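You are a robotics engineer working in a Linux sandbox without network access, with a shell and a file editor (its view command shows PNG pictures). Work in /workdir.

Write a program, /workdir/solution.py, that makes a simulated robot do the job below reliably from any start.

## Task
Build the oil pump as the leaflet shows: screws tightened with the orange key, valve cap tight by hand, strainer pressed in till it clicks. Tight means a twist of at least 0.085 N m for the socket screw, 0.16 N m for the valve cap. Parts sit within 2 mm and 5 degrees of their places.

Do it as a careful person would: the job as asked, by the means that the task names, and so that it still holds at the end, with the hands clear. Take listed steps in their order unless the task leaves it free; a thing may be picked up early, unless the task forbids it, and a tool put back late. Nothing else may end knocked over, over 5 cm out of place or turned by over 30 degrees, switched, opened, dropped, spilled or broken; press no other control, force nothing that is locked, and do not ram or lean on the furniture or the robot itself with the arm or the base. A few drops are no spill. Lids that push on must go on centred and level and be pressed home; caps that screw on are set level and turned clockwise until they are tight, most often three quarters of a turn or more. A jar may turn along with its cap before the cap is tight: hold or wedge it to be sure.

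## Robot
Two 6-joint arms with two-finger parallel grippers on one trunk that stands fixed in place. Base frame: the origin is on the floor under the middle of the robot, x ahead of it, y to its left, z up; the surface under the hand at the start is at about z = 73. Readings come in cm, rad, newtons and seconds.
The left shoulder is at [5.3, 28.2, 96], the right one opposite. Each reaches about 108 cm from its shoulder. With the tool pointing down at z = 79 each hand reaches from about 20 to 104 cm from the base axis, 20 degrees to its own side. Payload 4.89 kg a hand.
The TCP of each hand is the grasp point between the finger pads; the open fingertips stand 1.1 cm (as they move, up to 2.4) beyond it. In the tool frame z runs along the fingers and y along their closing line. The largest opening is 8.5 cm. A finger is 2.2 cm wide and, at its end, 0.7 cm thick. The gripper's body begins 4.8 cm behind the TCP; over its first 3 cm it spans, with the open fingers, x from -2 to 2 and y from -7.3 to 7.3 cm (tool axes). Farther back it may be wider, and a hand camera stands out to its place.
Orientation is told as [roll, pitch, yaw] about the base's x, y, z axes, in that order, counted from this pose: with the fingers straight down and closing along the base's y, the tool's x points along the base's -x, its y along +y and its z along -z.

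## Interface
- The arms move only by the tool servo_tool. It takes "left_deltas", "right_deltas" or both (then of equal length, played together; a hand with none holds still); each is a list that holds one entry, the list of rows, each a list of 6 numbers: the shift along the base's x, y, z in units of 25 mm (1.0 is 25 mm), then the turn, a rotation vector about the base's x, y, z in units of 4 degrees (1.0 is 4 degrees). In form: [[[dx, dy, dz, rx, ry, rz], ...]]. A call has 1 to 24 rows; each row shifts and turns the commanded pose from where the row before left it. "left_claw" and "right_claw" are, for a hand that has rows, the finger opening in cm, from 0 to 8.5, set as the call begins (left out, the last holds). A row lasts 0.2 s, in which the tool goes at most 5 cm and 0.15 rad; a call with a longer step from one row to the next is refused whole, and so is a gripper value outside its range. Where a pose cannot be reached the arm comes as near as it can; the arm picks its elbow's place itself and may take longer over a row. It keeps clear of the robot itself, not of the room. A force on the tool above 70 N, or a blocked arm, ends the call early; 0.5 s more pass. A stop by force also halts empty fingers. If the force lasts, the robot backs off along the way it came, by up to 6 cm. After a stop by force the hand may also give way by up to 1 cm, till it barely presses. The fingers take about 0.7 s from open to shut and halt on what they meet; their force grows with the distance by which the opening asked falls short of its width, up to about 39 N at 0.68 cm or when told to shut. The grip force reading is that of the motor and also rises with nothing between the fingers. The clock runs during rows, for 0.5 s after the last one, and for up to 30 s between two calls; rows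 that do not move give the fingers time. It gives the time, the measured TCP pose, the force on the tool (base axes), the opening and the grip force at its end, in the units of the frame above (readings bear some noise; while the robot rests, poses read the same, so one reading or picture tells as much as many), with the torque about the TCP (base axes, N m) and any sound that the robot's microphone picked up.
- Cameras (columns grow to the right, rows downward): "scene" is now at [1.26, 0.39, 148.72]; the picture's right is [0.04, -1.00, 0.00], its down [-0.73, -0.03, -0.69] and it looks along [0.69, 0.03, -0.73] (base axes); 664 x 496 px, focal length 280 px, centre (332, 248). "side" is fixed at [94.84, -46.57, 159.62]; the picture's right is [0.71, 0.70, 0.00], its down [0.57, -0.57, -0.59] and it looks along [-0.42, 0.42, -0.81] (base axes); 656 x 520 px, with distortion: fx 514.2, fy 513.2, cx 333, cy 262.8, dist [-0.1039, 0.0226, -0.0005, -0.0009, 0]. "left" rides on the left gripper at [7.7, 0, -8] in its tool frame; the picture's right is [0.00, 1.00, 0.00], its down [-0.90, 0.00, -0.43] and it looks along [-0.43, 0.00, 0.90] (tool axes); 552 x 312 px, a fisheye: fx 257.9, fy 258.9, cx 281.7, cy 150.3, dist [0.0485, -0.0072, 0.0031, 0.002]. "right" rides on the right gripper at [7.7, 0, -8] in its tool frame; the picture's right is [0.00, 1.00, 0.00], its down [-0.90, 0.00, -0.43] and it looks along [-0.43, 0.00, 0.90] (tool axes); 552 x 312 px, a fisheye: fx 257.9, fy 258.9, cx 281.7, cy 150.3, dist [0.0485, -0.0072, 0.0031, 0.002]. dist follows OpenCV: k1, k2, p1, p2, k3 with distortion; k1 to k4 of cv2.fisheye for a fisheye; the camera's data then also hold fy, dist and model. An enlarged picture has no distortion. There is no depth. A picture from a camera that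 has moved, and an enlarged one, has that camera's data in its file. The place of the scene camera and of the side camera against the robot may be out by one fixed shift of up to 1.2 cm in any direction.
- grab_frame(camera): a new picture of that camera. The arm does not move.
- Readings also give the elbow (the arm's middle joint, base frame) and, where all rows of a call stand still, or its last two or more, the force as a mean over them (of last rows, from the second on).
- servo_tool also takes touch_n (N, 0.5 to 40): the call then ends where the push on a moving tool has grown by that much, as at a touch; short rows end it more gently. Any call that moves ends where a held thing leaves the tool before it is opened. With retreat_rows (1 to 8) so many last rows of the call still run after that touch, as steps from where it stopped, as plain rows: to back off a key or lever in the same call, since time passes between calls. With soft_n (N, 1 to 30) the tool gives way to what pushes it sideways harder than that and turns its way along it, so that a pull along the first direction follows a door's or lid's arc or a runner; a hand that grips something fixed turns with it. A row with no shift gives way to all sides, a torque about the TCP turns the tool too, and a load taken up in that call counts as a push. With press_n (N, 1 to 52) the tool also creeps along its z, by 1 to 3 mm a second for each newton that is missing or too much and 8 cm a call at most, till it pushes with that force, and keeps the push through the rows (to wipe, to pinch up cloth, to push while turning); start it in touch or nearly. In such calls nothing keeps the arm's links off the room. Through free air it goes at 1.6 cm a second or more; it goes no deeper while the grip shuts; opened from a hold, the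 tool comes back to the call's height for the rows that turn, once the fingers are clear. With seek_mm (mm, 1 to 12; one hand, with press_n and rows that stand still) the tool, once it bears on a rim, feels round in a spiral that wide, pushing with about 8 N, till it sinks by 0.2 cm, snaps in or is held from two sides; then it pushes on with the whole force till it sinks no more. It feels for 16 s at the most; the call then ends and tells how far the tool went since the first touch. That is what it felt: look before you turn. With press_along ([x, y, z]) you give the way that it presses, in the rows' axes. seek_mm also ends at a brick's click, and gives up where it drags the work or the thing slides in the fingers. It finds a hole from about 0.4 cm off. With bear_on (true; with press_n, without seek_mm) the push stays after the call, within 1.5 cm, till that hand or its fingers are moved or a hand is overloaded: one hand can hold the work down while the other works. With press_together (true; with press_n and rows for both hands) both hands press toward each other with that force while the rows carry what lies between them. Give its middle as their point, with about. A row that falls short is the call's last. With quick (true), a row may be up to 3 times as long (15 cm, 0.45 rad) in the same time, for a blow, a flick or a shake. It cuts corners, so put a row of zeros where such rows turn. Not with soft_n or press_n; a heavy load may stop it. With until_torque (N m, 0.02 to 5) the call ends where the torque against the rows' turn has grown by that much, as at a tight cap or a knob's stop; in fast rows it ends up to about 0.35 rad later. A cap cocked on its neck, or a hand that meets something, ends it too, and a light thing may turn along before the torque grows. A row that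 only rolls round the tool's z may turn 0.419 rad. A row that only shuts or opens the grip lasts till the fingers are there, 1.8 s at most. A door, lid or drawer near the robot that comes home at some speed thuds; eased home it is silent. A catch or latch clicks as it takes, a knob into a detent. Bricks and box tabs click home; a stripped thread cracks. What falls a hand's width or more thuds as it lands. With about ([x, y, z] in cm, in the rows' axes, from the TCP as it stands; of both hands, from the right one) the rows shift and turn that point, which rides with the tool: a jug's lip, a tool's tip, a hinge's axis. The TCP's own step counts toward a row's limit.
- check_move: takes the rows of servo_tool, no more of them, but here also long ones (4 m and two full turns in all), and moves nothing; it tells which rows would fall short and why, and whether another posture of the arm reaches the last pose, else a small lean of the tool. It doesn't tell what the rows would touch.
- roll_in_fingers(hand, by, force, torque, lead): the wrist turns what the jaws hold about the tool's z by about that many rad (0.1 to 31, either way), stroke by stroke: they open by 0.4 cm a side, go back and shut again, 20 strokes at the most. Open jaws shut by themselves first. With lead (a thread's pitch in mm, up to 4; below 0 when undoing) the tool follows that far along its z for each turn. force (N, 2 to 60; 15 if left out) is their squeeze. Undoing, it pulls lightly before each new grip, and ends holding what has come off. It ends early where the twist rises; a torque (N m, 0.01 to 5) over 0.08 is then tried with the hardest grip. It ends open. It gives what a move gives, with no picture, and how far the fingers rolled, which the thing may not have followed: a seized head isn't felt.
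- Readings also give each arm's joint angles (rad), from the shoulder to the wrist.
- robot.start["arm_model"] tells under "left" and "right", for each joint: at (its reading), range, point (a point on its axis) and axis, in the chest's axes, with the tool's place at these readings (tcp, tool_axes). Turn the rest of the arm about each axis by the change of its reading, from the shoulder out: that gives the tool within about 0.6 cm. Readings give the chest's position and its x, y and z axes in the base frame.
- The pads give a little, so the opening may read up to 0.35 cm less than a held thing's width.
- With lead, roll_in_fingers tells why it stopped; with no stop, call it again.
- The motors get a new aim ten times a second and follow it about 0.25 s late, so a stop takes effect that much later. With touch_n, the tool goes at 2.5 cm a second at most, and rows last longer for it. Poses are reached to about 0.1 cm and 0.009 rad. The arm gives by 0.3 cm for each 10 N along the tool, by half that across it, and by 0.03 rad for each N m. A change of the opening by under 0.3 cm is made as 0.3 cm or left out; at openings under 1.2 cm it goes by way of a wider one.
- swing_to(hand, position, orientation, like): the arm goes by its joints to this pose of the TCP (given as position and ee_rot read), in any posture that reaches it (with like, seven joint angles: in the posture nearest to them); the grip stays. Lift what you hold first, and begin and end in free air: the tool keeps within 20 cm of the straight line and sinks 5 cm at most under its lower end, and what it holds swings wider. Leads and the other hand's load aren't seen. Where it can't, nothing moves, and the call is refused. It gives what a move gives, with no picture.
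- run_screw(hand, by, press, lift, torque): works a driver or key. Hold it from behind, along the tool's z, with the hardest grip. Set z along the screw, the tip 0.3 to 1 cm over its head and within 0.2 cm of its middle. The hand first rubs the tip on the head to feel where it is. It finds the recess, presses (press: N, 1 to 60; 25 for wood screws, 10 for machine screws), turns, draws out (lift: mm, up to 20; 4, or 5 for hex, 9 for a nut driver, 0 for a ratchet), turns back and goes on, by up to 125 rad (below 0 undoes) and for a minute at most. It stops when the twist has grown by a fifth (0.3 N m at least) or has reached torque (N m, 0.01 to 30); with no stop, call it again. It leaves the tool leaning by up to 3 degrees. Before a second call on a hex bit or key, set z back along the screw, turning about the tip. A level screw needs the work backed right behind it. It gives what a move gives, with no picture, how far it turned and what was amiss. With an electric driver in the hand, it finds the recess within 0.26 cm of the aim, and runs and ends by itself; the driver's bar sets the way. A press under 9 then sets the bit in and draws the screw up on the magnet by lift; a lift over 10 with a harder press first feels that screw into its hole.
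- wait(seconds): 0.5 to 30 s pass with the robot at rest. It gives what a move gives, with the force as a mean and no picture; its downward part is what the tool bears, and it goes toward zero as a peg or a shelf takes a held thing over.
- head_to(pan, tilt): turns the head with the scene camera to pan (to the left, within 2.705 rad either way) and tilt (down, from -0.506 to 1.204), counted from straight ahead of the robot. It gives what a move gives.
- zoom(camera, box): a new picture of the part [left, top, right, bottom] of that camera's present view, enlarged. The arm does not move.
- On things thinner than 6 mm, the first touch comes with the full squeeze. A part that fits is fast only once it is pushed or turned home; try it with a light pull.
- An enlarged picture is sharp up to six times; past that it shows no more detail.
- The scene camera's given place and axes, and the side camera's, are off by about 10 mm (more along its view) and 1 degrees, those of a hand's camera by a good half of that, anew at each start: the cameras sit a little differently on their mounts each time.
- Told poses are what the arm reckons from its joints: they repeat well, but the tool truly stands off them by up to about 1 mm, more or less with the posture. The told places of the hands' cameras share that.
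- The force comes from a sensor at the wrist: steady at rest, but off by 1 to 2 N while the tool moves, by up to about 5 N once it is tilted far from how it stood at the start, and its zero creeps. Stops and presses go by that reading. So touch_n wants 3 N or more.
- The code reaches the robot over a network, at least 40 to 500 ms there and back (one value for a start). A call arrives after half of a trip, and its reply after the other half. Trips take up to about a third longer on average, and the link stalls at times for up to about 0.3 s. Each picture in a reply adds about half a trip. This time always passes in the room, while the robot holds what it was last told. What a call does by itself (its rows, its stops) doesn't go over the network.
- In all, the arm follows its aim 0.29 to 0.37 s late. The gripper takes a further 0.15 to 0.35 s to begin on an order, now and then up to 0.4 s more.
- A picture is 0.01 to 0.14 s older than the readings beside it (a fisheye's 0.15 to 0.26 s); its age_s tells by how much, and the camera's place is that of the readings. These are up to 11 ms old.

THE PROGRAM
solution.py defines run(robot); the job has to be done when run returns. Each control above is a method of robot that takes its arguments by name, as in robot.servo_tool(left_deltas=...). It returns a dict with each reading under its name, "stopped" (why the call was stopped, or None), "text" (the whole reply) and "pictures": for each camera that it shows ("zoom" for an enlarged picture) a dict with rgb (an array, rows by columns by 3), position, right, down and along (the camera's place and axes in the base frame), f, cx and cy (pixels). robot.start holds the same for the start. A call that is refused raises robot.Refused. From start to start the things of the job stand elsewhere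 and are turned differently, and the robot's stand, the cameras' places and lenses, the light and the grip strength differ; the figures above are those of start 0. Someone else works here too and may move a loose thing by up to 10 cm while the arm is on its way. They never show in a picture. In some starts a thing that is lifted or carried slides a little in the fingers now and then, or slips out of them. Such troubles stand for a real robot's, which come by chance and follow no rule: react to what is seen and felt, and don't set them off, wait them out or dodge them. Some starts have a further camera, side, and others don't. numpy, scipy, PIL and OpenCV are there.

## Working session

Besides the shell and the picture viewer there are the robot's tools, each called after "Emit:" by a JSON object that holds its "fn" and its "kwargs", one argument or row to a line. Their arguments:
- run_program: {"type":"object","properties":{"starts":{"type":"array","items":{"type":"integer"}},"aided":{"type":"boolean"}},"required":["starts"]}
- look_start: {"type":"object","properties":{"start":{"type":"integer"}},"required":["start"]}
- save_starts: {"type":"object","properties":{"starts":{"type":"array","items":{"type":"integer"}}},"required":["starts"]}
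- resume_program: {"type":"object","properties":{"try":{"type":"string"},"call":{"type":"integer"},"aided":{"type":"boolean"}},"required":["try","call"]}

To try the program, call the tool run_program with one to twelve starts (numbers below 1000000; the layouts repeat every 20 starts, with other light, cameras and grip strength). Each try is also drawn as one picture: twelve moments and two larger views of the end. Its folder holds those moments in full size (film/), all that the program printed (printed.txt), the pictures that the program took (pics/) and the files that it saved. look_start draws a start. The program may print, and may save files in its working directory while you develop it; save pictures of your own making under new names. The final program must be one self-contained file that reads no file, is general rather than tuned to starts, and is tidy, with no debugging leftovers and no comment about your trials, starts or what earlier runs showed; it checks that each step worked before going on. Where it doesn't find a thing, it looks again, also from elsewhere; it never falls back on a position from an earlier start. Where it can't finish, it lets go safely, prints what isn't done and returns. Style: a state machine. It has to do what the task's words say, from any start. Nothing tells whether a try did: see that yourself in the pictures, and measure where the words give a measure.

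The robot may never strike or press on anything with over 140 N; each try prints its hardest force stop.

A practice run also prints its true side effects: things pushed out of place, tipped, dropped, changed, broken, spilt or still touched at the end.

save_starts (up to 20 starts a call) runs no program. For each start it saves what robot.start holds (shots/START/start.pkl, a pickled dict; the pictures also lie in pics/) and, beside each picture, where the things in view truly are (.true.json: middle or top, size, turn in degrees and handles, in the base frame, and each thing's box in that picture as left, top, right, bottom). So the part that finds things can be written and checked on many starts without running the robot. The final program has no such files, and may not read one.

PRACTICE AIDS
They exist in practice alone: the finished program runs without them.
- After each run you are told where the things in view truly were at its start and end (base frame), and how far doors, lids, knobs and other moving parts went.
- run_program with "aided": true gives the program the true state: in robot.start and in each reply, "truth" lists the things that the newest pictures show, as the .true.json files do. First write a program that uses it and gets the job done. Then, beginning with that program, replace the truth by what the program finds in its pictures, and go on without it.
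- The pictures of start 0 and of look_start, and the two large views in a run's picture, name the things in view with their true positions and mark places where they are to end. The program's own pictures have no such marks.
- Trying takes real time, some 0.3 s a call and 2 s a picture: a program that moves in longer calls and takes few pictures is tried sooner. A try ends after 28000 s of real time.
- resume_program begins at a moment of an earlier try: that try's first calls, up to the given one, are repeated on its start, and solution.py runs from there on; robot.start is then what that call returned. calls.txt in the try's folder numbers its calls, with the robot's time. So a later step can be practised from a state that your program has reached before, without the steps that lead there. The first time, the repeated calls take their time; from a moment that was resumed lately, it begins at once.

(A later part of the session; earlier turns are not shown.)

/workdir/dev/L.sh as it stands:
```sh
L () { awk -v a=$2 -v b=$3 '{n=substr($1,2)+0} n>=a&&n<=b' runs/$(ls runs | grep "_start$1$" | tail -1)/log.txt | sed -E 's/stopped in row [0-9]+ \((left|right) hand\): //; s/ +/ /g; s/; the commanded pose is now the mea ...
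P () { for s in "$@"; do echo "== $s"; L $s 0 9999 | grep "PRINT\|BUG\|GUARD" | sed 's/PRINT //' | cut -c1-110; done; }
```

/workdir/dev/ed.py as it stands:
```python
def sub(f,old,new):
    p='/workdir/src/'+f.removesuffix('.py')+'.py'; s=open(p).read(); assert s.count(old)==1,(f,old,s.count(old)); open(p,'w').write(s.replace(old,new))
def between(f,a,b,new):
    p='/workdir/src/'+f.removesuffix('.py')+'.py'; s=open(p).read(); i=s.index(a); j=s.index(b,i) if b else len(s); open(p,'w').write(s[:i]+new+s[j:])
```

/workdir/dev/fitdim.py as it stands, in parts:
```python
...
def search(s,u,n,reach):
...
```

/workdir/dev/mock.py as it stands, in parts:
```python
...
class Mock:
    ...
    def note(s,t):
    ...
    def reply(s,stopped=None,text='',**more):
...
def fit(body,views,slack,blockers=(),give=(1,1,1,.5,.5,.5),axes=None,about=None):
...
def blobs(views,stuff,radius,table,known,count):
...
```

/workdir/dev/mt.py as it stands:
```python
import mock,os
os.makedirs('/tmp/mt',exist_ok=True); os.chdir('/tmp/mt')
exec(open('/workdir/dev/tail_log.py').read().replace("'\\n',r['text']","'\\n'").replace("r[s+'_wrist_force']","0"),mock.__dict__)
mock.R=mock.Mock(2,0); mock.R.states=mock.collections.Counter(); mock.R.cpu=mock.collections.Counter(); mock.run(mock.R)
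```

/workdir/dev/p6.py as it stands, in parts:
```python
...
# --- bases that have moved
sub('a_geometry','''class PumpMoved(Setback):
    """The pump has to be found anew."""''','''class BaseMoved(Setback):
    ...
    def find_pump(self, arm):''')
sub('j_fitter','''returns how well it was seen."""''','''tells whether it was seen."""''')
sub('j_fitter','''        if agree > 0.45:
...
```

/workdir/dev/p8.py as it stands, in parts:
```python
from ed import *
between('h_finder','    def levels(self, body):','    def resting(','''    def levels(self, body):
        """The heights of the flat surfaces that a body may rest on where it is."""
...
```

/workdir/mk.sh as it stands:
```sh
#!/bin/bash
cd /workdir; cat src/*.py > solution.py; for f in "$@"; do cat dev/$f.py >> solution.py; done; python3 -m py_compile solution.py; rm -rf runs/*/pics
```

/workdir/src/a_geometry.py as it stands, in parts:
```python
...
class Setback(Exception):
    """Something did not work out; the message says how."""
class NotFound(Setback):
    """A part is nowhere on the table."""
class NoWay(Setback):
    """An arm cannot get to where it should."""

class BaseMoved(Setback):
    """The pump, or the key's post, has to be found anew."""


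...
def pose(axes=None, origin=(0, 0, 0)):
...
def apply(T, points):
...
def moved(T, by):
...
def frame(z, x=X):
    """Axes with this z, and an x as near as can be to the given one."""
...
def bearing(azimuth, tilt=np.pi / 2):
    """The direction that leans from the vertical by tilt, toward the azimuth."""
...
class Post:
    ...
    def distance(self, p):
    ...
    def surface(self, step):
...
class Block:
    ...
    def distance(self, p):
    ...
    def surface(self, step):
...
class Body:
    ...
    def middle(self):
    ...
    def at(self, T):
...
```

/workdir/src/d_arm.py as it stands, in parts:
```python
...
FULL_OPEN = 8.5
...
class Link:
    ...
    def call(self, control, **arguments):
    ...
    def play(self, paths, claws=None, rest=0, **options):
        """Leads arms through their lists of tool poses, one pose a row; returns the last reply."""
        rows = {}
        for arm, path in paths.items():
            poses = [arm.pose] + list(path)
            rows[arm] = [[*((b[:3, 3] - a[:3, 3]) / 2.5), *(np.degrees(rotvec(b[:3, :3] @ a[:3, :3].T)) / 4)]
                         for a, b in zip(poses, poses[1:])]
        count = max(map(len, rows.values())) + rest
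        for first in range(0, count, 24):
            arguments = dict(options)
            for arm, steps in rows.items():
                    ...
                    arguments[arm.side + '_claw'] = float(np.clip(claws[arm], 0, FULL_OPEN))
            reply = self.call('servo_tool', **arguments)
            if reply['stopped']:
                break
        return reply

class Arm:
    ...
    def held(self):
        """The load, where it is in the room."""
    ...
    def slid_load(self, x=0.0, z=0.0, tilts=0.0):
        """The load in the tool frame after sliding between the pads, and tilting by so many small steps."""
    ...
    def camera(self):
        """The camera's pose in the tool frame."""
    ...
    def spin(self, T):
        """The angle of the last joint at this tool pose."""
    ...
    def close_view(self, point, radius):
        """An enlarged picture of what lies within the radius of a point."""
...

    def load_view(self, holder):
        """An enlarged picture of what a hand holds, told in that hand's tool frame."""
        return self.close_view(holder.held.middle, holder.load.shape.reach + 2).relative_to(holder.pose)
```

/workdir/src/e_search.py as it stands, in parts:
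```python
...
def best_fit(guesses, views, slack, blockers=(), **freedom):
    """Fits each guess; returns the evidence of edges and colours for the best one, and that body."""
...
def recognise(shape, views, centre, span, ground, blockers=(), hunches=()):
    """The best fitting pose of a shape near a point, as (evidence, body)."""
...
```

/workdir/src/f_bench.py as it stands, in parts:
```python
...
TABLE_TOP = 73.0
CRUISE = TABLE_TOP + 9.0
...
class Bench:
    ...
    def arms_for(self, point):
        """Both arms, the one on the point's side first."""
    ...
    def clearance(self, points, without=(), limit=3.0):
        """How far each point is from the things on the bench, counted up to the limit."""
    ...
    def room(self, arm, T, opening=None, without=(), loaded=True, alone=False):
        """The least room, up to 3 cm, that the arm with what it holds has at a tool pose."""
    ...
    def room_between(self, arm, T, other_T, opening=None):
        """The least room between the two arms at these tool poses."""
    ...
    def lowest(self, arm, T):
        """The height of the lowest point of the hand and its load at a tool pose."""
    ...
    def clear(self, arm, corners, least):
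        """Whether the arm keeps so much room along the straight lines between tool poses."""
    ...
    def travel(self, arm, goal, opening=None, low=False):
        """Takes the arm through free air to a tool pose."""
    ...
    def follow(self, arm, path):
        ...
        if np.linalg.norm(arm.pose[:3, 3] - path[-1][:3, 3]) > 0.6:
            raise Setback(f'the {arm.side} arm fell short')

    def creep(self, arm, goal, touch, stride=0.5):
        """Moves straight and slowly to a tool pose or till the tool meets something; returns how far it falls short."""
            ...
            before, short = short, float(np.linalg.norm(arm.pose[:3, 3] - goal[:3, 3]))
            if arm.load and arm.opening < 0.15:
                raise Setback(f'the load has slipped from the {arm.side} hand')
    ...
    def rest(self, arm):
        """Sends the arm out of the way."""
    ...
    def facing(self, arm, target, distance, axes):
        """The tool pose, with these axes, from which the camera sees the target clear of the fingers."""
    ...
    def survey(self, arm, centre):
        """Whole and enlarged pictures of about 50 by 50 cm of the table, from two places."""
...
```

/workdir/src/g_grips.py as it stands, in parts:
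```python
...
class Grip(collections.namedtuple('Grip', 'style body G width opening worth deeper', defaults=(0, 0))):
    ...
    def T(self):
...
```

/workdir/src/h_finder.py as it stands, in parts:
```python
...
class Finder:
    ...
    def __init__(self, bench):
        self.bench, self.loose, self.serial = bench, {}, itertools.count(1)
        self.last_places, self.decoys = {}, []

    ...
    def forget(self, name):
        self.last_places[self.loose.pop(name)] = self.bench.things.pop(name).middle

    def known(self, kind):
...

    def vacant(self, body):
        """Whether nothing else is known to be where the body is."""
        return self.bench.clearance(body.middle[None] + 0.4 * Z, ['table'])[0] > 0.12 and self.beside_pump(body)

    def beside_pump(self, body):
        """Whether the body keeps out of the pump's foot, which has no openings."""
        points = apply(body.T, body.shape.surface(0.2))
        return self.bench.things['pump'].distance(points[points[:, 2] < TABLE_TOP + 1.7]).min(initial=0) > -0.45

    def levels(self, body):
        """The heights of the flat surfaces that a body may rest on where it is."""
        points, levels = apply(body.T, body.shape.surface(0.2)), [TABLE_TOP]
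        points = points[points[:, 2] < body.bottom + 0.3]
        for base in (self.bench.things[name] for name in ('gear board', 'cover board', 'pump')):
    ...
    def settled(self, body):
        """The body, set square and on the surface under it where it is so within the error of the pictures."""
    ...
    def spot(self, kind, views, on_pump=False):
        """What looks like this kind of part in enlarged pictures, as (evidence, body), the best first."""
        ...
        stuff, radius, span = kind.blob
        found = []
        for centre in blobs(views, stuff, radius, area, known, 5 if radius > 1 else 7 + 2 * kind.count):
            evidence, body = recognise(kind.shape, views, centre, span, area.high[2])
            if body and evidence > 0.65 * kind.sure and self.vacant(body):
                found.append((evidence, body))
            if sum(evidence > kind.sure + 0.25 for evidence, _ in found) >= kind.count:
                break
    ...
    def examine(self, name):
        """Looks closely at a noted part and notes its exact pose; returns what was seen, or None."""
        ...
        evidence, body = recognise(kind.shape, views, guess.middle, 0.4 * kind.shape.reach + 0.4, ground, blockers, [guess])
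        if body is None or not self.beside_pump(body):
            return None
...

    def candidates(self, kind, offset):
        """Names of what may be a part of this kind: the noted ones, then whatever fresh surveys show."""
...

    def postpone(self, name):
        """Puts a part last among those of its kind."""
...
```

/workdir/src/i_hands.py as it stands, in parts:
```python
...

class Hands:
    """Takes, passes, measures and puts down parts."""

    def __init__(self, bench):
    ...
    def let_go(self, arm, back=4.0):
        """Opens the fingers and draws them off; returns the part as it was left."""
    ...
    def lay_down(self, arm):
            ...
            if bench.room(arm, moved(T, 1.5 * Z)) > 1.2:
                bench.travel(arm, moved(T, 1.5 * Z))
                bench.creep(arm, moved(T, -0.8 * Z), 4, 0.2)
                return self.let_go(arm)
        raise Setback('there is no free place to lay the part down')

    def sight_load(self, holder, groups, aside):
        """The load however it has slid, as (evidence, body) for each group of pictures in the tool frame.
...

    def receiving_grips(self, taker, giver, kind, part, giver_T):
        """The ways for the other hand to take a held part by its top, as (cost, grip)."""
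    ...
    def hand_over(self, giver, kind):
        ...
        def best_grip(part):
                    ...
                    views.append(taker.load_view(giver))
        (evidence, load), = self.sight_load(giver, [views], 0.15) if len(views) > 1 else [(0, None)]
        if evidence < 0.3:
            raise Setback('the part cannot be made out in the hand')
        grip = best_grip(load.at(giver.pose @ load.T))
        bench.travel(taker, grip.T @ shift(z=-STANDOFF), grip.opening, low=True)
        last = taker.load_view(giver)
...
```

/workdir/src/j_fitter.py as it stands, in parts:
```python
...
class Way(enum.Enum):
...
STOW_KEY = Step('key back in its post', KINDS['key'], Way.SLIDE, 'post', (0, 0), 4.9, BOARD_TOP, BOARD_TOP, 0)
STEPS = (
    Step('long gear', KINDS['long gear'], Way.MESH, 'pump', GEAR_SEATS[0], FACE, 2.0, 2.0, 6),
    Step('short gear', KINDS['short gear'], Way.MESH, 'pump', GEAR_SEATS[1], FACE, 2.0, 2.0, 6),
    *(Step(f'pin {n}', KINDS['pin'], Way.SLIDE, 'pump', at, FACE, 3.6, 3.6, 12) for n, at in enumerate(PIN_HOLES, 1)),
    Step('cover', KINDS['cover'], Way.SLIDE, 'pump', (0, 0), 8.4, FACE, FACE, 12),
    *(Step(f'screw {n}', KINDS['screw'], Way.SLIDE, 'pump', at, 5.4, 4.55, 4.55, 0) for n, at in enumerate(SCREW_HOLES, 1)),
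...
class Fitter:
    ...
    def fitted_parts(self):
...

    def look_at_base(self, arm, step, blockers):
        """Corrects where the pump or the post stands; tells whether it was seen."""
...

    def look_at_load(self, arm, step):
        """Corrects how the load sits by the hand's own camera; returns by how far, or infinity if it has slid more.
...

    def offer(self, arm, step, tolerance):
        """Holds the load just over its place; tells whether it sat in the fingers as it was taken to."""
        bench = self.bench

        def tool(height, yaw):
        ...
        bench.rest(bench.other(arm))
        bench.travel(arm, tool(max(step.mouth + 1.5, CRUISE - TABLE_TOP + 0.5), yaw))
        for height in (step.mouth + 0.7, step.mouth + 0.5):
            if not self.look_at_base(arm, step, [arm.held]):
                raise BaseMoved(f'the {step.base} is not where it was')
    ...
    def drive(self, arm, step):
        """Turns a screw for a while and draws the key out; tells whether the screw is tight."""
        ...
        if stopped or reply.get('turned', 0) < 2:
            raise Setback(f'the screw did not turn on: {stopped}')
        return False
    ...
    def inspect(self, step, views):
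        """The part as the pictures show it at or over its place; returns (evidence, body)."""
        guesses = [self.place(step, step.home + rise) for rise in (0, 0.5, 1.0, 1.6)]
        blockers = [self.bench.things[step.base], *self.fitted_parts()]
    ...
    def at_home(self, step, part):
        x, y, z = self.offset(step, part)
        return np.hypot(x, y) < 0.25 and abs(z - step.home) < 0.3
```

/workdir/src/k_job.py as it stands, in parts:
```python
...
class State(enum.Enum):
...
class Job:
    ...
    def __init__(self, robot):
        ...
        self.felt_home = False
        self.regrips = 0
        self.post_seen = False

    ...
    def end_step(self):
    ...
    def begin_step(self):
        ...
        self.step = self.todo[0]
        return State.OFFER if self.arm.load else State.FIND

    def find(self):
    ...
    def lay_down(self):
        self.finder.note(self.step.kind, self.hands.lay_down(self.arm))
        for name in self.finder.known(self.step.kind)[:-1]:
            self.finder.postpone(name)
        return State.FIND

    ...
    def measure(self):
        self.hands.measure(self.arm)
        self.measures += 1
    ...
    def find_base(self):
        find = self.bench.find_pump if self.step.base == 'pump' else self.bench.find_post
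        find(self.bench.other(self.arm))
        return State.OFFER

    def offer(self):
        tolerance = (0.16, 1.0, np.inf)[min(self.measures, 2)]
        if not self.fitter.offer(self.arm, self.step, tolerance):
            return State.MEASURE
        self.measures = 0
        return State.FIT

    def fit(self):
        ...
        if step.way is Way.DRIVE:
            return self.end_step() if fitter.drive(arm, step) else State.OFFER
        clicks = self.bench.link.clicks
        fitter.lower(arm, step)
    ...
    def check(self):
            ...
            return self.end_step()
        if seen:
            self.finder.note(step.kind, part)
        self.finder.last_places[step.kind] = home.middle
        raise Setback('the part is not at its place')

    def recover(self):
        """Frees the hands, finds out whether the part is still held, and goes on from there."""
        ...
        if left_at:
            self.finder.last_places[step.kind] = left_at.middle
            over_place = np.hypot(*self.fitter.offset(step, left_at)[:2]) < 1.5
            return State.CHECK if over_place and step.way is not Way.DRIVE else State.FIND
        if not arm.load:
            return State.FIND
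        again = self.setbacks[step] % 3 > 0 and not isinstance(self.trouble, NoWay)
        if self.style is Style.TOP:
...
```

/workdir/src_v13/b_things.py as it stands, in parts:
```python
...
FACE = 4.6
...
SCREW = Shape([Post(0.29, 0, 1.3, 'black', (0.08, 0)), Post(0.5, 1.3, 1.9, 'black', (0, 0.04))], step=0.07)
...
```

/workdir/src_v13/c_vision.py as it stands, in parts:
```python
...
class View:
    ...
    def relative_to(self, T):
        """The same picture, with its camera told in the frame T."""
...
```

View /workdir/v/a.png

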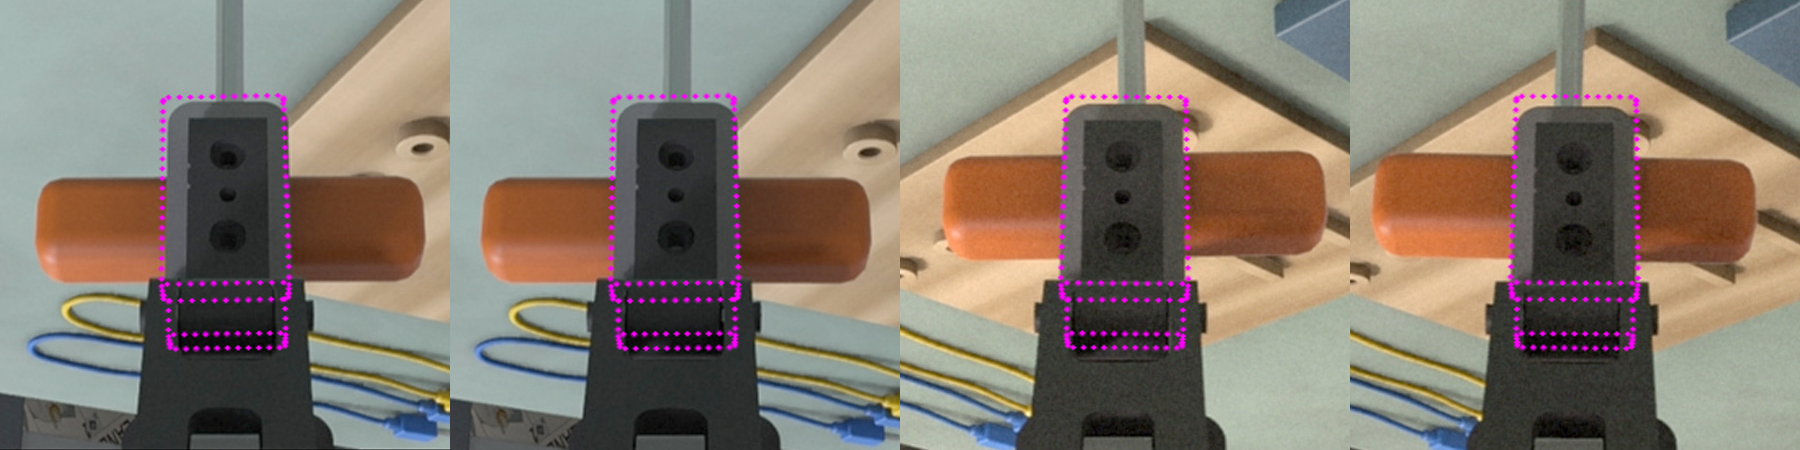

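```bash
cd /workdir; . dev/L.sh; W=140; f () { L $1 $2 $3 | grep -v "< servo.*touch$" | sed 's/ cpu [0-9]*//'; echo; }; f 25 192 235; f 24 195 225; f 28 388 410; f 39 665 726 | grep -v "##\|spot"; f 34 118 160 | grep -v "##"
```

```text
[196 373] close_on right 5.60 T [-0.06 -0. 2.1 ] [ 0. 0. -1.]
[197 376] < servo r {'touch_n': 12} [70.65, -8.14, 81.74] [-0.3, -0.1, -0.4] the held thing left the tool
[197 376] ## cover OFFER r
[200 384] look_at_base True [0.04 0.01]
[201 384] look_at_load inf [0. 0. 0.] 0deg
[201 384] ## cover MEASURE r
[211 415] sight_load 0.00 None 0.05 [-0.59 -0. 0.08] 4deg
[211 415] PRINT cover: the part cannot be made out in the hand
[211 415] ## cover RECOVER r
[213 423] ## cover FIND
[226 434] spot cover []

[197 306] close_on right 5.60 T [-0.03 -0. 2.14] [ 0. 0. -1.]
[198 309] < servo r {'touch_n': 12} [59.53, -9.59, 81.46] [0.9, -0.1, -0.3] the held thing left the tool
[198 309] ## cover OFFER r
[201 317] look_at_base True [ 0.04 -0.07]
[202 317] look_at_load inf [0. 0. 0.] 0deg
[202 317] ## cover MEASURE r
[211 336] sight_load 0.00 None 0.07 [-0.74 0. -0.5 ] 10deg
[211 336] PRINT cover: the part cannot be made out in the hand
[211 336] ## cover RECOVER r
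[213 343] ## cover FIND

[392 703] close_on left 0.92 T [-0.04 -0. 3.81] [ 0. 0. -1.]
[393 704] < servo r [46.88, -2.98, 80.37] [-0.7, -0.1, -2.2] the held thing left the tool
[395 712] ## screw 3 OFFER l
[397 715] look_at_base True [-0.08 0.11]
[398 715] look_at_load inf [0. 0. 0.] 0deg
[398 715] ## screw 3 MEASURE l
[407 738] sight_load 0.06 [ 1.5 0. -0.65] 51deg 0.08 [ 1.48 0. -0.68] 50deg
[407 738] PRINT screw 3: the part cannot be made out in the hand
[407 738] ## screw 3 RECOVER l
[409 744] ## screw 3 FIND

[665 1896] inspect 3 0.16 [-0.01 -0.02 -0.01]
[665 1896] PRINT key back in its post: the part is not at its place
[684 1920] examine key 19 0.98 [ 78.71 -54.97 73.8 ] ax[0.23 0.97 0. ] 706
[684 1920] choose_grip right ROUGH w 1.60 open 2.80 lean 0 worth 0.90
[691 1937] PRINT key back in its post: the fingers shut to 1.83 cm instead of 1.60 cm
[700 1951] examine key 19 1.00 [ 78.67 -55.12 73.8 ] ax[0.22 0.98 0. ] 687
[700 1951] choose_grip right ROUGH w 1.60 open 2.80 lean 17 worth 0.81
[707 1967] PRINT key back in its post: the fingers shut to 1.83 cm instead of 1.60 cm
[716 1982] examine key 19 1.02 [ 78.71 -55.3 73.8 ] ax[0.19 0.98 0. ] 666
[716 1982] choose_grip right ROUGH w 1.60 open 2.80 lean 17 worth 0.81
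[723 1998] PRINT key back in its post: the fingers shut to 1.83 cm instead of 1.60 cm

[118 249] < servo l {'press_n': 8, 'seek_mm': 3} [71.45, 3.29, 81.11] [1.0, -0.4, 0.6] it sank and bears again, or is held from two sides
[120 253] sinks False [ 0.32 -0.15 0.92]
[121 254] < servo l {'press_n': 6} [71.45, 3.28, 81.11] [-0.7, 0.5, 6.0] 
[124 259] look_at_base True [ 0.01 -0.03]
[125 259] inspect 1 0.69 [-0.01 -0.02 1.63]
[132 271] inspect 3 0.50 [ 0.01 -0.04 1.6 ]
[132 271] PRINT short gear: the part is not at its place
[139 282] examine short gear 14 0.91 [71.14 3.34 78.07] ax[ 0.21 -0.07 0.97] 0
[139 282] choose_grip left TOP w 1.20 open 2.40 lean 13 worth 0.00
[145 296] close_on left 1.16 T [-0.01 -0. 5.24] [ 0. 0. -1.]
[148 301] look_at_base True [-0.01 0.03]
[149 301] look_at_load 0.04 [ 0.03 -0.01 -0.01] 0deg
[151 305] look_at_base True [ 0.01 -0.01]
[152 305] look_at_load 0.03 [0.02 0.01 0.01] 0deg
[155 314] sinks False [0.03 0. 1.72]
[159 323] sinks False [0.04 0.12 1.7 ]
```

```bash
cd /workdir/dev; export OMP_NUM_THREADS=1 OPENBLAS_NUM_THREADS=1; cp -r ../src ../src_v15; cat > p9.py <<'E'
from ed import *
sub('a_geometry','''class BaseMoved(Setback):''','''class NoTurn(Setback):
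    """The key does not turn a screw."""


class BaseMoved(Setback):''')
# a row that falls short ends a path
sub('d_arm',"""            reply = self.call('servo_tool', **arguments)
            if reply['stopped']:
                break
""","""            reply = self.call('servo_tool', **arguments)
            if reply['stopped'] or 'out of reach' in reply['text']:
                break
""")
sub('f_bench',"raise Setback(f'the {arm.side} arm fell short')","raise NoWay(f'the {arm.side} arm fell short')")
sub('f_bench',"if arm.load and arm.opening < 0.15:","if arm.load and (arm.opening < 0.15 or 'left the tool' in (stopped or '')):")
sub('d_arm','''    def load_view(self, holder):
        """An enlarged picture of what a hand holds, told in that hand's tool frame."""
        return self.close_view(holder.held.middle, holder.load.shape.reach + 2).relative_to(holder.pose)''',
'''    def load_view(self, holder, error=(0, 0, 0)):
        """An enlarged picture of what a hand holds, told in that hand's tool frame; things show shifted by error."""
        return self.close_view(holder.held.middle, holder.load.shape.reach + 2).relative_to(moved(holder.pose, error))''')

# hands
between('i_hands','    def sight_load(','    def receiving_grips(','')
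sub('i_hands','''class Hands:
    """Takes, passes, measures and puts down parts."""
''','''def sight_load(holder, views, aside):
    """The load however it has slid, as (evidence, body), by the other hand's pictures and the holder's own camera.

    aside is how far the pictures may be off along the line on which the fingers close.
    """
    fingers, groups = [holder.fingers.at(pose())], (views, [holder.load_view(holder)])
    offsets = (0, -0.5, 0.5)
    slid = [holder.slid_load(*slide) for slide in itertools.product(offsets, (*offsets, 1.0), (0, -1, 1))]
    slid += [holder.slid_load(tilts=tilts) for tilts in (-4, -3, -2, 2, 3, 4)] + [holder.slid_load(z=1.6)]
    swung = [holder.slid_load(tilts=tilts) for tilts in range(-28, 29)]

    def look(starts, group, slack):
        return best_fit(starts, group, slack, fingers, give=(0.8 * slack, aside, 0.8 * slack, 0.01, 0.4 * slack, 0.01))

    candidates = [holder.load]
    for guesses, slack in ((slid, 0.33), (swung, max(0.33, 0.13 * holder.load.shape.reach))):
        candidates += filter(None, (look(guesses, group, slack)[1] for group in groups))
        rounds = [[look([candidate], group, 0.18) for group in groups] for candidate in candidates]
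        best = max(rounds, key=lambda pair: (len(views) + 0.5) * pair[0][0] + pair[1][0])[0]
        if best[0] > 0.5:
            break
    return best


class Hands:
    """Takes, passes and puts down parts."""
''')
sub('i_hands','''                bench.travel(arm, moved(T, 1.5 * Z))
                bench.creep(arm, moved(T, -0.8 * Z), 4, 0.2)
                return self.let_go(arm)''','''                bench.travel(arm, moved(T, (1.5 + part.shape.reach) * Z))
                if bench.creep(arm, moved(T, Z), 4) < 0.3:
                    bench.creep(arm, moved(T, -0.8 * Z), 4, 0.2)
                return self.let_go(arm)''')
sub('i_hands','''        (evidence, load), = self.sight_load(giver, [views], 0.15) if len(views) > 1 else [(0, None)]
        if evidence < 0.3:
            raise Setback('the part cannot be made out in the hand')
        grip = best_grip(load.at(giver.pose @ load.T))
''','''        evidence, load = sight_load(giver, views, 0.15) if len(views) > 1 else (0, None)
        if evidence < 0.3:
            raise Setback('the part cannot be made out in the hand')
        giver.load = load
        grip = best_grip(giver.held)
''')

# fitter
between('j_fitter','    def look_at_base(','    def look_at_load(','''    def sight_base(self, arm, step, blockers):
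        """The pump or the post as the arm's camera shows it, or None if it is not near where it was."""
        base = self.bench.things[step.base]
        view = arm.close_view(base.middle, 9 if step.base == 'pump' else 4)
        seen, agree = fit(base, [view], 0.3, blockers + self.fitted_parts(), give=(0.3, 0.3, 0.01, 1e-4, 1e-4, 0.02))
        return seen if agree > 0.3 else None

    def look_at_base(self, arm, step, blockers):
        """Corrects where the pump or the post stands; tells whether it was seen."""
        seen = self.sight_base(arm, step, blockers)
        if seen:
            self.bench.place(step.base, seen)
        return bool(seen)

''')
sub('j_fitter','''    def offer(self, arm, step, tolerance):
        """Holds the load just over its place; tells whether it sat in the fingers as it was taken to."""
''','''    def over(self, step):
        """The height at which a part is brought to its place."""
        return max(step.mouth + 1.5, CRUISE - TABLE_TOP + 0.5)

    def measure(self, holder, step):
        """Holds the load over its place, and notes how it sits as the other hand's camera sees it from the side.

        Both cameras look at the base as well, which takes out their errors against each other.
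        """
        bench, watcher = self.bench, self.bench.other(holder)
        place = self.place(step, self.over(step) + 0.5).T[:3, 3]
        for azimuth, pitch in itertools.product((1.25, 0.95, 1.55, 0.65, 1.85, 0.3), (0.7, 0.9, 1.1)):
            way = bearing(-watcher.sign * azimuth)
            post = bench.facing(watcher, place, 28, frame(way * np.cos(pitch) - Z * np.sin(pitch), -Z))
            shows = [pose(axes, place - axes @ holder.load.T[:3, 3])
                     for axes in (frame(-Z, sign * np.cross(way, Z)) for sign in (-1, 1))]
            show = min(shows, key=lambda T: abs(holder.spin(T)))
            show = moved(show, (place[2] - bench.lowest(holder, show)) * Z)
            if (bench.room(watcher, post, FULL_OPEN, alone=True) > 1.5 and bench.room(holder, show, alone=True) > 0.5
                    and bench.room_between(watcher, post, show, FULL_OPEN) > 2.5):
                break
        else:
            raise NoWay('the hands cannot face each other')
        bench.rest(watcher)
        bench.travel(holder, show)
        self.look_at_base(holder, step, [holder.held])
        bench.travel(watcher, post, FULL_OPEN)
        base = bench.things[step.base]
        seen = self.sight_base(watcher, step, [holder.held, holder.fingers]) or base
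        view = watcher.load_view(holder, (seen.T - base.T)[:3, 3])
        bench.rest(watcher)
        evidence, load = sight_load(holder, [view], 0.02)
        if evidence < 0.3:
            raise Setback('the part cannot be made out in the hand')
        holder.load = load

    def offer(self, arm, step, tolerance, wary):
        """Holds the load just over its place; tells whether it sat in the fingers as it was taken to."""
''')
sub('j_fitter',"bench.travel(arm, tool(max(step.mouth + 1.5, CRUISE - TABLE_TOP + 0.5), yaw))","bench.travel(arm, tool(self.over(step), yaw))")
sub('j_fitter',"if not self.look_at_base(arm, step, [arm.held]):","if not self.look_at_base(arm, step, [arm.held]) and wary:")
sub('j_fitter',"raise Setback(f'the screw did not turn on: {stopped}')","raise NoTurn(f'the screw did not turn on: {stopped or \"too slow\"}')")
sub('j_fitter',"for rise in (0, 0.5, 1.0, 1.6)]","for rise in (0, -0.4, 0.5, 1.0, 1.6)]")
sub('j_fitter',"return np.hypot(x, y) < 0.25 and abs(z - step.home) < 0.3","return np.hypot(x, y) < 0.25 and -0.3 - 0.4 * (part.shape is SCREW) < z - step.home < 0.3")

# finder
sub('h_finder',"self.last_places, self.decoys = {}, []","self.lost_at, self.decoys = {}, []")
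sub('h_finder',"        self.last_places[self.loose.pop(name)] = self.bench.things.pop(name).middle\n","        del self.loose[name], self.bench.things[name]\n")
between('h_finder','    def vacant(','    def beside_pump(','''    def vacant(self, body):
        """Whether nothing else is known to be where the body is."""
        return self.bench.clearance(body.middle[None] + 0.4 * Z, ['table'])[0] > 0.12 and self.possible(body)

    def possible(self, body, name=None):
        """Whether the body is not just another part of its kind, nor in the pump's foot, which has no openings."""
        things, points = self.bench.things, apply(body.T, body.shape.surface(0.2))
        others = [things[other] for other in (*self.loose, *self.bench.fitted) if other != name]
        return (things['pump'].distance(points[points[:, 2] < TABLE_TOP + 1.7]).min(initial=0) > -0.45
                and not any(other.shape is body.shape and np.linalg.norm((other.middle - body.middle) * (1, 1, 0.4)) < 0.65
                            for other in others))

''')
between('h_finder','    def beside_pump(','    def levels(','')
sub('h_finder',"if body is None or not self.beside_pump(body):","if body is None or not self.possible(body, name):")
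sub('h_finder','''        found = []
        for centre in blobs(views, stuff, radius, area, known, 5 if radius > 1 else 7 + 2 * kind.count):
            evidence, body = recognise(kind.shape, views, centre, span, area.high[2])
''','''        found = []
        for centre in blobs(views, stuff, radius, area, known, 5 if radius > 1 else 7 + 2 * kind.count):
            if on_pump and things['pump'].distance(centre * (1, 1, 0) + (TABLE_TOP + FACE) * Z) > radius + 0.3:
                continue
            evidence, body = recognise(kind.shape, views, centre, span + 0.4 * on_pump, area.high[2])
''')
between('h_finder','    def candidates(','    def postpone(','''    def search(self, kind, centre):
        """Names of what a fresh survey round the centre shows of this kind; those that are clear are noted at once."""
        bench = self.bench
        _, views = bench.survey(bench.arms_for(centre)[0], centre)
        found = self.spot(kind, views) if views else []
        if views and np.linalg.norm((centre - bench.things['pump'].middle)[:2]) < 18:
            found = sorted(found + self.spot(kind, views, on_pump=True), key=lambda pair: -pair[0])
        del views
        found = [(evidence, body) for evidence, body in found
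                 if not any(other is kind and np.linalg.norm(place - body.middle) < 0.8 for other, place in self.decoys)]
        yield from [self.note(kind, self.settled(body)) for evidence, body in found[:2]
                    if evidence > kind.sure + 0.12 and self.vacant(body)]
        for evidence, body in found[:2]:
            if evidence <= kind.sure + 0.12 and self.vacant(body):
                yield self.note(kind, self.settled(body))

    def candidates(self, kind, offset):
        """Names of what may be a part of this kind: where one was lost, the noted ones, then all over the table."""
        bench, noted = self.bench, self.known(kind)
        last = self.lost_at.get(kind, bench.middle)
        if kind in self.lost_at:
            yield from self.search(kind, last + offset)
        for name in noted:
            last = bench.things[name].middle
            yield name
            yield from self.search(kind, last + offset)
        sectors = [bench.middle + (x, y, 0) for x, y in ((0, 26), (0, -26), (-3, 0), (-18, 0), (-16, 40), (-16, -42))]
        for centre in sorted(sectors, key=lambda sector: np.linalg.norm(sector - last)):
            yield from self.search(kind, centre + offset)

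    def find(self, kind):
        """A sighting of a part of this kind; a doubtful one will do only if two searches show nothing better."""
        doubtful, noted = [], self.known(kind)
        for offset in ((2, 0, 0), (9, -8, 0)):
            for name in self.candidates(kind, offset):
                before = self.bench.things[name]
                sighting = self.examine(name)
                if sighting and sighting.evidence > kind.sure:
                    if name not in noted:
                        self.lost_at.pop(kind, None)
                    return sighting
                if sighting and sighting.evidence > 0.8 * kind.sure:
                    doubtful.append((sighting.evidence, self.bench.things[name]))
                else:
                    self.decoys.append((kind, before.middle))
                self.forget(name)
        self.decoys.clear()
        sighting = doubtful and self.examine(self.note(kind, max(doubtful, key=lambda pair: pair[0])[1]))
        if not sighting:
            raise NotFound(f'no {kind.name} is to be seen')
        return sighting

    def lose(self, kind, place):
        """Notes that a part has got away near a place, perhaps to where nothing was seen before."""
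        self.lost_at[kind], self.decoys = place, []

''')

# job
sub('k_job',"        self.regrips = 0\n","        self.regrips, self.idle_turns = 0, 0\n        self.base_found = False\n")
sub('k_job',"""        return State.OFFER if self.arm.load else State.FIND
""","""        if self.bench.fitted.pop(self.step.title, None):
            del self.bench.things[self.step.title]
            return State.CHECK
        return State.OFFER if self.arm.load else State.FIND
""")
sub('k_job',"self.hands.measure(self.arm)","self.fitter.measure(self.arm, self.step)")
sub('k_job',"""        find(self.bench.other(self.arm))
""","""        find(self.bench.other(self.arm))
        self.base_found = True
""")
sub('k_job',"""self.fitter.offer(self.arm, self.step, tolerance):
            return State.MEASURE
        self.measures = 0
""","""self.fitter.offer(self.arm, self.step, tolerance, wary=not self.base_found):
            return State.MEASURE
        self.measures, self.base_found = 0, False
""")
sub('k_job',"""            return self.end_step() if fitter.drive(arm, step) else State.OFFER
""","""            self.idle_turns += 1
            tight, self.idle_turns = fitter.drive(arm, step), 0
            return self.end_step() if tight else State.OFFER
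""")
sub('k_job',"""        if seen:
            self.finder.note(step.kind, part)
        self.finder.last_places[step.kind] = home.middle
""","""        if seen:
            self.finder.note(step.kind, part)
            self.finder.prefer(step.kind)
        else:
            self.finder.lose(step.kind, home.middle)
""")
sub('k_job',"self.finder.last_places[step.kind] = left_at.middle\n            over_place = np.hypot(*self.fitter.offset(step, left_at)[:2]) < 1.5\n            return State.CHECK if over_place and step.way is not Way.DRIVE else State.FIND\n        if not arm.load:\n            return State.FIND\n",
"""if np.hypot(*self.fitter.offset(step, left_at)[:2]) < 1.5 and step.way is not Way.DRIVE:
                return State.CHECK
            self.finder.lose(step.kind, left_at.middle)
        if not arm.load:
            return State.FIND
        if isinstance(self.trouble, NoTurn) and self.idle_turns % 3 == 0:
            setting_in = next(other for other in STEPS if other.at == step.at)
            self.todo.extendleft([setting_in, STOW_KEY])
            return State.BEGIN_STEP
""")
sub('k_job',"""        for name in self.finder.known(self.step.kind)[:-1]:
            self.finder.postpone(name)
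""","""        self.finder.prefer(self.step.kind)
""")
sub('h_finder',"""    def postpone(self, name):""",'''    def prefer(self, kind):
        """Puts the part that was noted last first among those of its kind."""
        for name in self.known(kind)[:-1]:
            self.postpone(name)

    def postpone(self, name):''')
E
python3 p9.py; cd ..; ./mk.sh; grep -n "last_places\|Hands.measure\|sight_load\|look_at_base\|beside_pump" src/* dev/mock.py dev/tail_log.py dev/mt.py | cut -c1-220; sed -n 46,100p dev/tail_log.py | cut -c1-260
```

```text
src/i_hands.py:5:def sight_load(holder, views, aside):
src/i_hands.py:157:        evidence, load = sight_load(giver, views, 0.15) if len(views) > 1 else (0, None)
src/j_fitter.py:81:    def look_at_base(self, arm, step, blockers):
src/j_fitter.py:134:        self.look_at_base(holder, step, [holder.held])
src/j_fitter.py:140:        evidence, load = sight_load(holder, [view], 0.02)
src/j_fitter.py:162:            if not self.look_at_base(arm, step, [arm.held]) and wary:
src/k_job.py:237:            fitter.look_at_base(arm, step, [home])
dev/tail_log.py:91:_after(Hands,'sight_load',lambda s,r,h,*a:['%.2f %s'%(e,b and _d(b,h.load)) for e,b in r])
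dev/tail_log.py:94:_after(Fitter,'look_at_base',(lambda s,arm,st,*a:s.bench.things[st.base],lambda s,r,pre,arm,st,*a:(r,(s.bench.things[st.base].T-pre.T)[:2,3])))
       arms=[(a.mount_error,a.white,a.load and _pack(a.load),a.load_width,a.told_mount) for a in b.arms],n=_N[0],readings={k:v for k,v in b.link.readings.items() if k not in('pictures','text')},
       todo=[s.title for s in j.todo],arm=j.arm.side,style=j.style.name,post_seen=j.post_seen,tag=_TAG[0])
_SNAPS=open('snaps.pkl','wb')
class _Wrap:
    def __init__(s,r,st): s._r=r; s.start={**r.start,**st}
    def __getattr__(s,n): return getattr(s._r,n)
def _restore(robot,run,call,fake=False):
    f=open(f'/workdir/runs/{run}/snaps.pkl','rb'); start=_pk.load(f); d=None
    with contextlib.suppress(EOFError):
        while d is None or d['n']<call: d=_pk.load(f)
    j=Job(_Wrap(robot,{**(d['readings'] if fake else {}),**start})); b=j.bench; _N[0]=d['n']; _LINK[0]=b.link
    b.things={k:_unpack(v) for k,v in d['things'].items()}; b.fitted={k:_unpack(v) for k,v in d['fitted'].items()}; j.finder.loose={k:KINDS[v] for k,v in d['loose'].items()}; j.finder.serial=itertools.count(100)
    for a,x in zip(b.arms,d['arms']): a.mount_error,a.white,a.load,a.load_width,a.told_mount=x; a.load=a.load and _unpack(a.load)
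    S={s.title:s for s in STEPS}; j.todo=collections.deque(S[t] for t in d['todo']); j.step=j.todo[0] if j.todo else None; j.arm=getattr(b,d['arm']); j.style=Style[d['style']]; j.post_seen=d['post_seen']
    return j,start,d['tag']
def _wrap_state(name):
    f=getattr(Job,name)
    def g(s):
        _TAG[0]=f'{s.step.title if s.step else ""} {name.upper()}'
        if name!='begin_step': log('##',_TAG[0],s.arm.side[0] if s.arm.load else '','cpu %.0f'%_time.process_time())
        elif s.todo and s.todo[0].title==_UNTIL[0]: raise _Guard('until')
        _pk.dump(_state(s),_SNAPS); _SNAPS.flush()
        try: return f(s)
        except Setback: raise
        except Exception: log('BUG',_tb.format_exc()[-900:]); raise
    setattr(Job,name,g)
for _s in State:
    if _s is not State.DONE: _wrap_state(_s.name.lower())
def _b(x): return 'None' if x is None else '%s ax%s'%(x.middle,x.axis)
def _d(a,b,R=np.eye(3)): return '%s %.0fdeg'%((a.T-b.T)[:3,3]@R,np.degrees(angle(a.axis,b.axis)))
def _after(cls,name,show):
    f=getattr(cls,name)
    def g(s,*a,**k):
        pre=show[0](s,*a) if isinstance(show,tuple) else None
        r=f(s,*a,**k)
        try: log('  '+name,*(show[1](s,r,pre,*a) if isinstance(show,tuple) else show(s,r,*a)))
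        except Exception as e: log('  '+name,'log error',repr(e))
        return r
    setattr(cls,name,g)
_after(Bench,'calibrate',lambda s,r,arm:(arm.side,r[:3,3],np.degrees(rotvec(r[:3,:3])),s.things['pump'].T[:3,3],np.degrees(heading(s.things['pump'].T))))
_after(Finder,'take_stock',lambda s,r,v,names:['%s%s'%(n,s.bench.things[n].middle.round(1)) for n,k in s.loose.items() if k.name in names])
_after(Finder,'spot',lambda s,r,k,*a:(k.name,['%.2f'%e for e,_ in r[:6]]))
_after(Finder,'examine',lambda s,r,n:(n,r and r.evidence,_b(s.bench.things[n]),r and len(r.clutter)))
_after(Job,'choose_grip',lambda s,r:(r[0].side,r[1].style.name,'w',r[1].width,'open',r[1].opening,'lean %.0f'%np.degrees(angle(r[1].T[:3,2],-Z)),'worth',float(r[1].worth)))
_after(Hands,'close_on',lambda s,r,arm,g:(arm.side,arm.load_width,'T',arm.load.T[:3,3],arm.load.axis))
_after(Hands,'sight_load',lambda s,r,h,*a:['%.2f %s'%(e,b and _d(b,h.load)) for e,b in r])
_after(Hands,'measure',lambda s,r,h:(h.load.T[:3,3],h.load.axis))
_after(Hands,'lay_down',lambda s,r,arm:(_b(r),))
_after(Fitter,'look_at_base',(lambda s,arm,st,*a:s.bench.things[st.base],lambda s,r,pre,arm,st,*a:(r,(s.bench.things[st.base].T-pre.T)[:2,3])))
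_after(Fitter,'look_at_load',(lambda s,arm,st:arm.load,lambda s,r,pre,arm,st:(float(r),_d(arm.load,pre))))
_after(Fitter,'sinks',lambda s,r,arm,st:(bool(r),s.offset(st,arm.held)-(0,0,st.rest)))
_after(Bench,'wriggle',lambda s,r,arm:(arm.side,))
_after(Fitter,'inspect',lambda s,r,st,v:(len(v),r[0],r[1] and s.offset(st,r[1])-(0,0,st.home)))
def run(robot):
    try:
```

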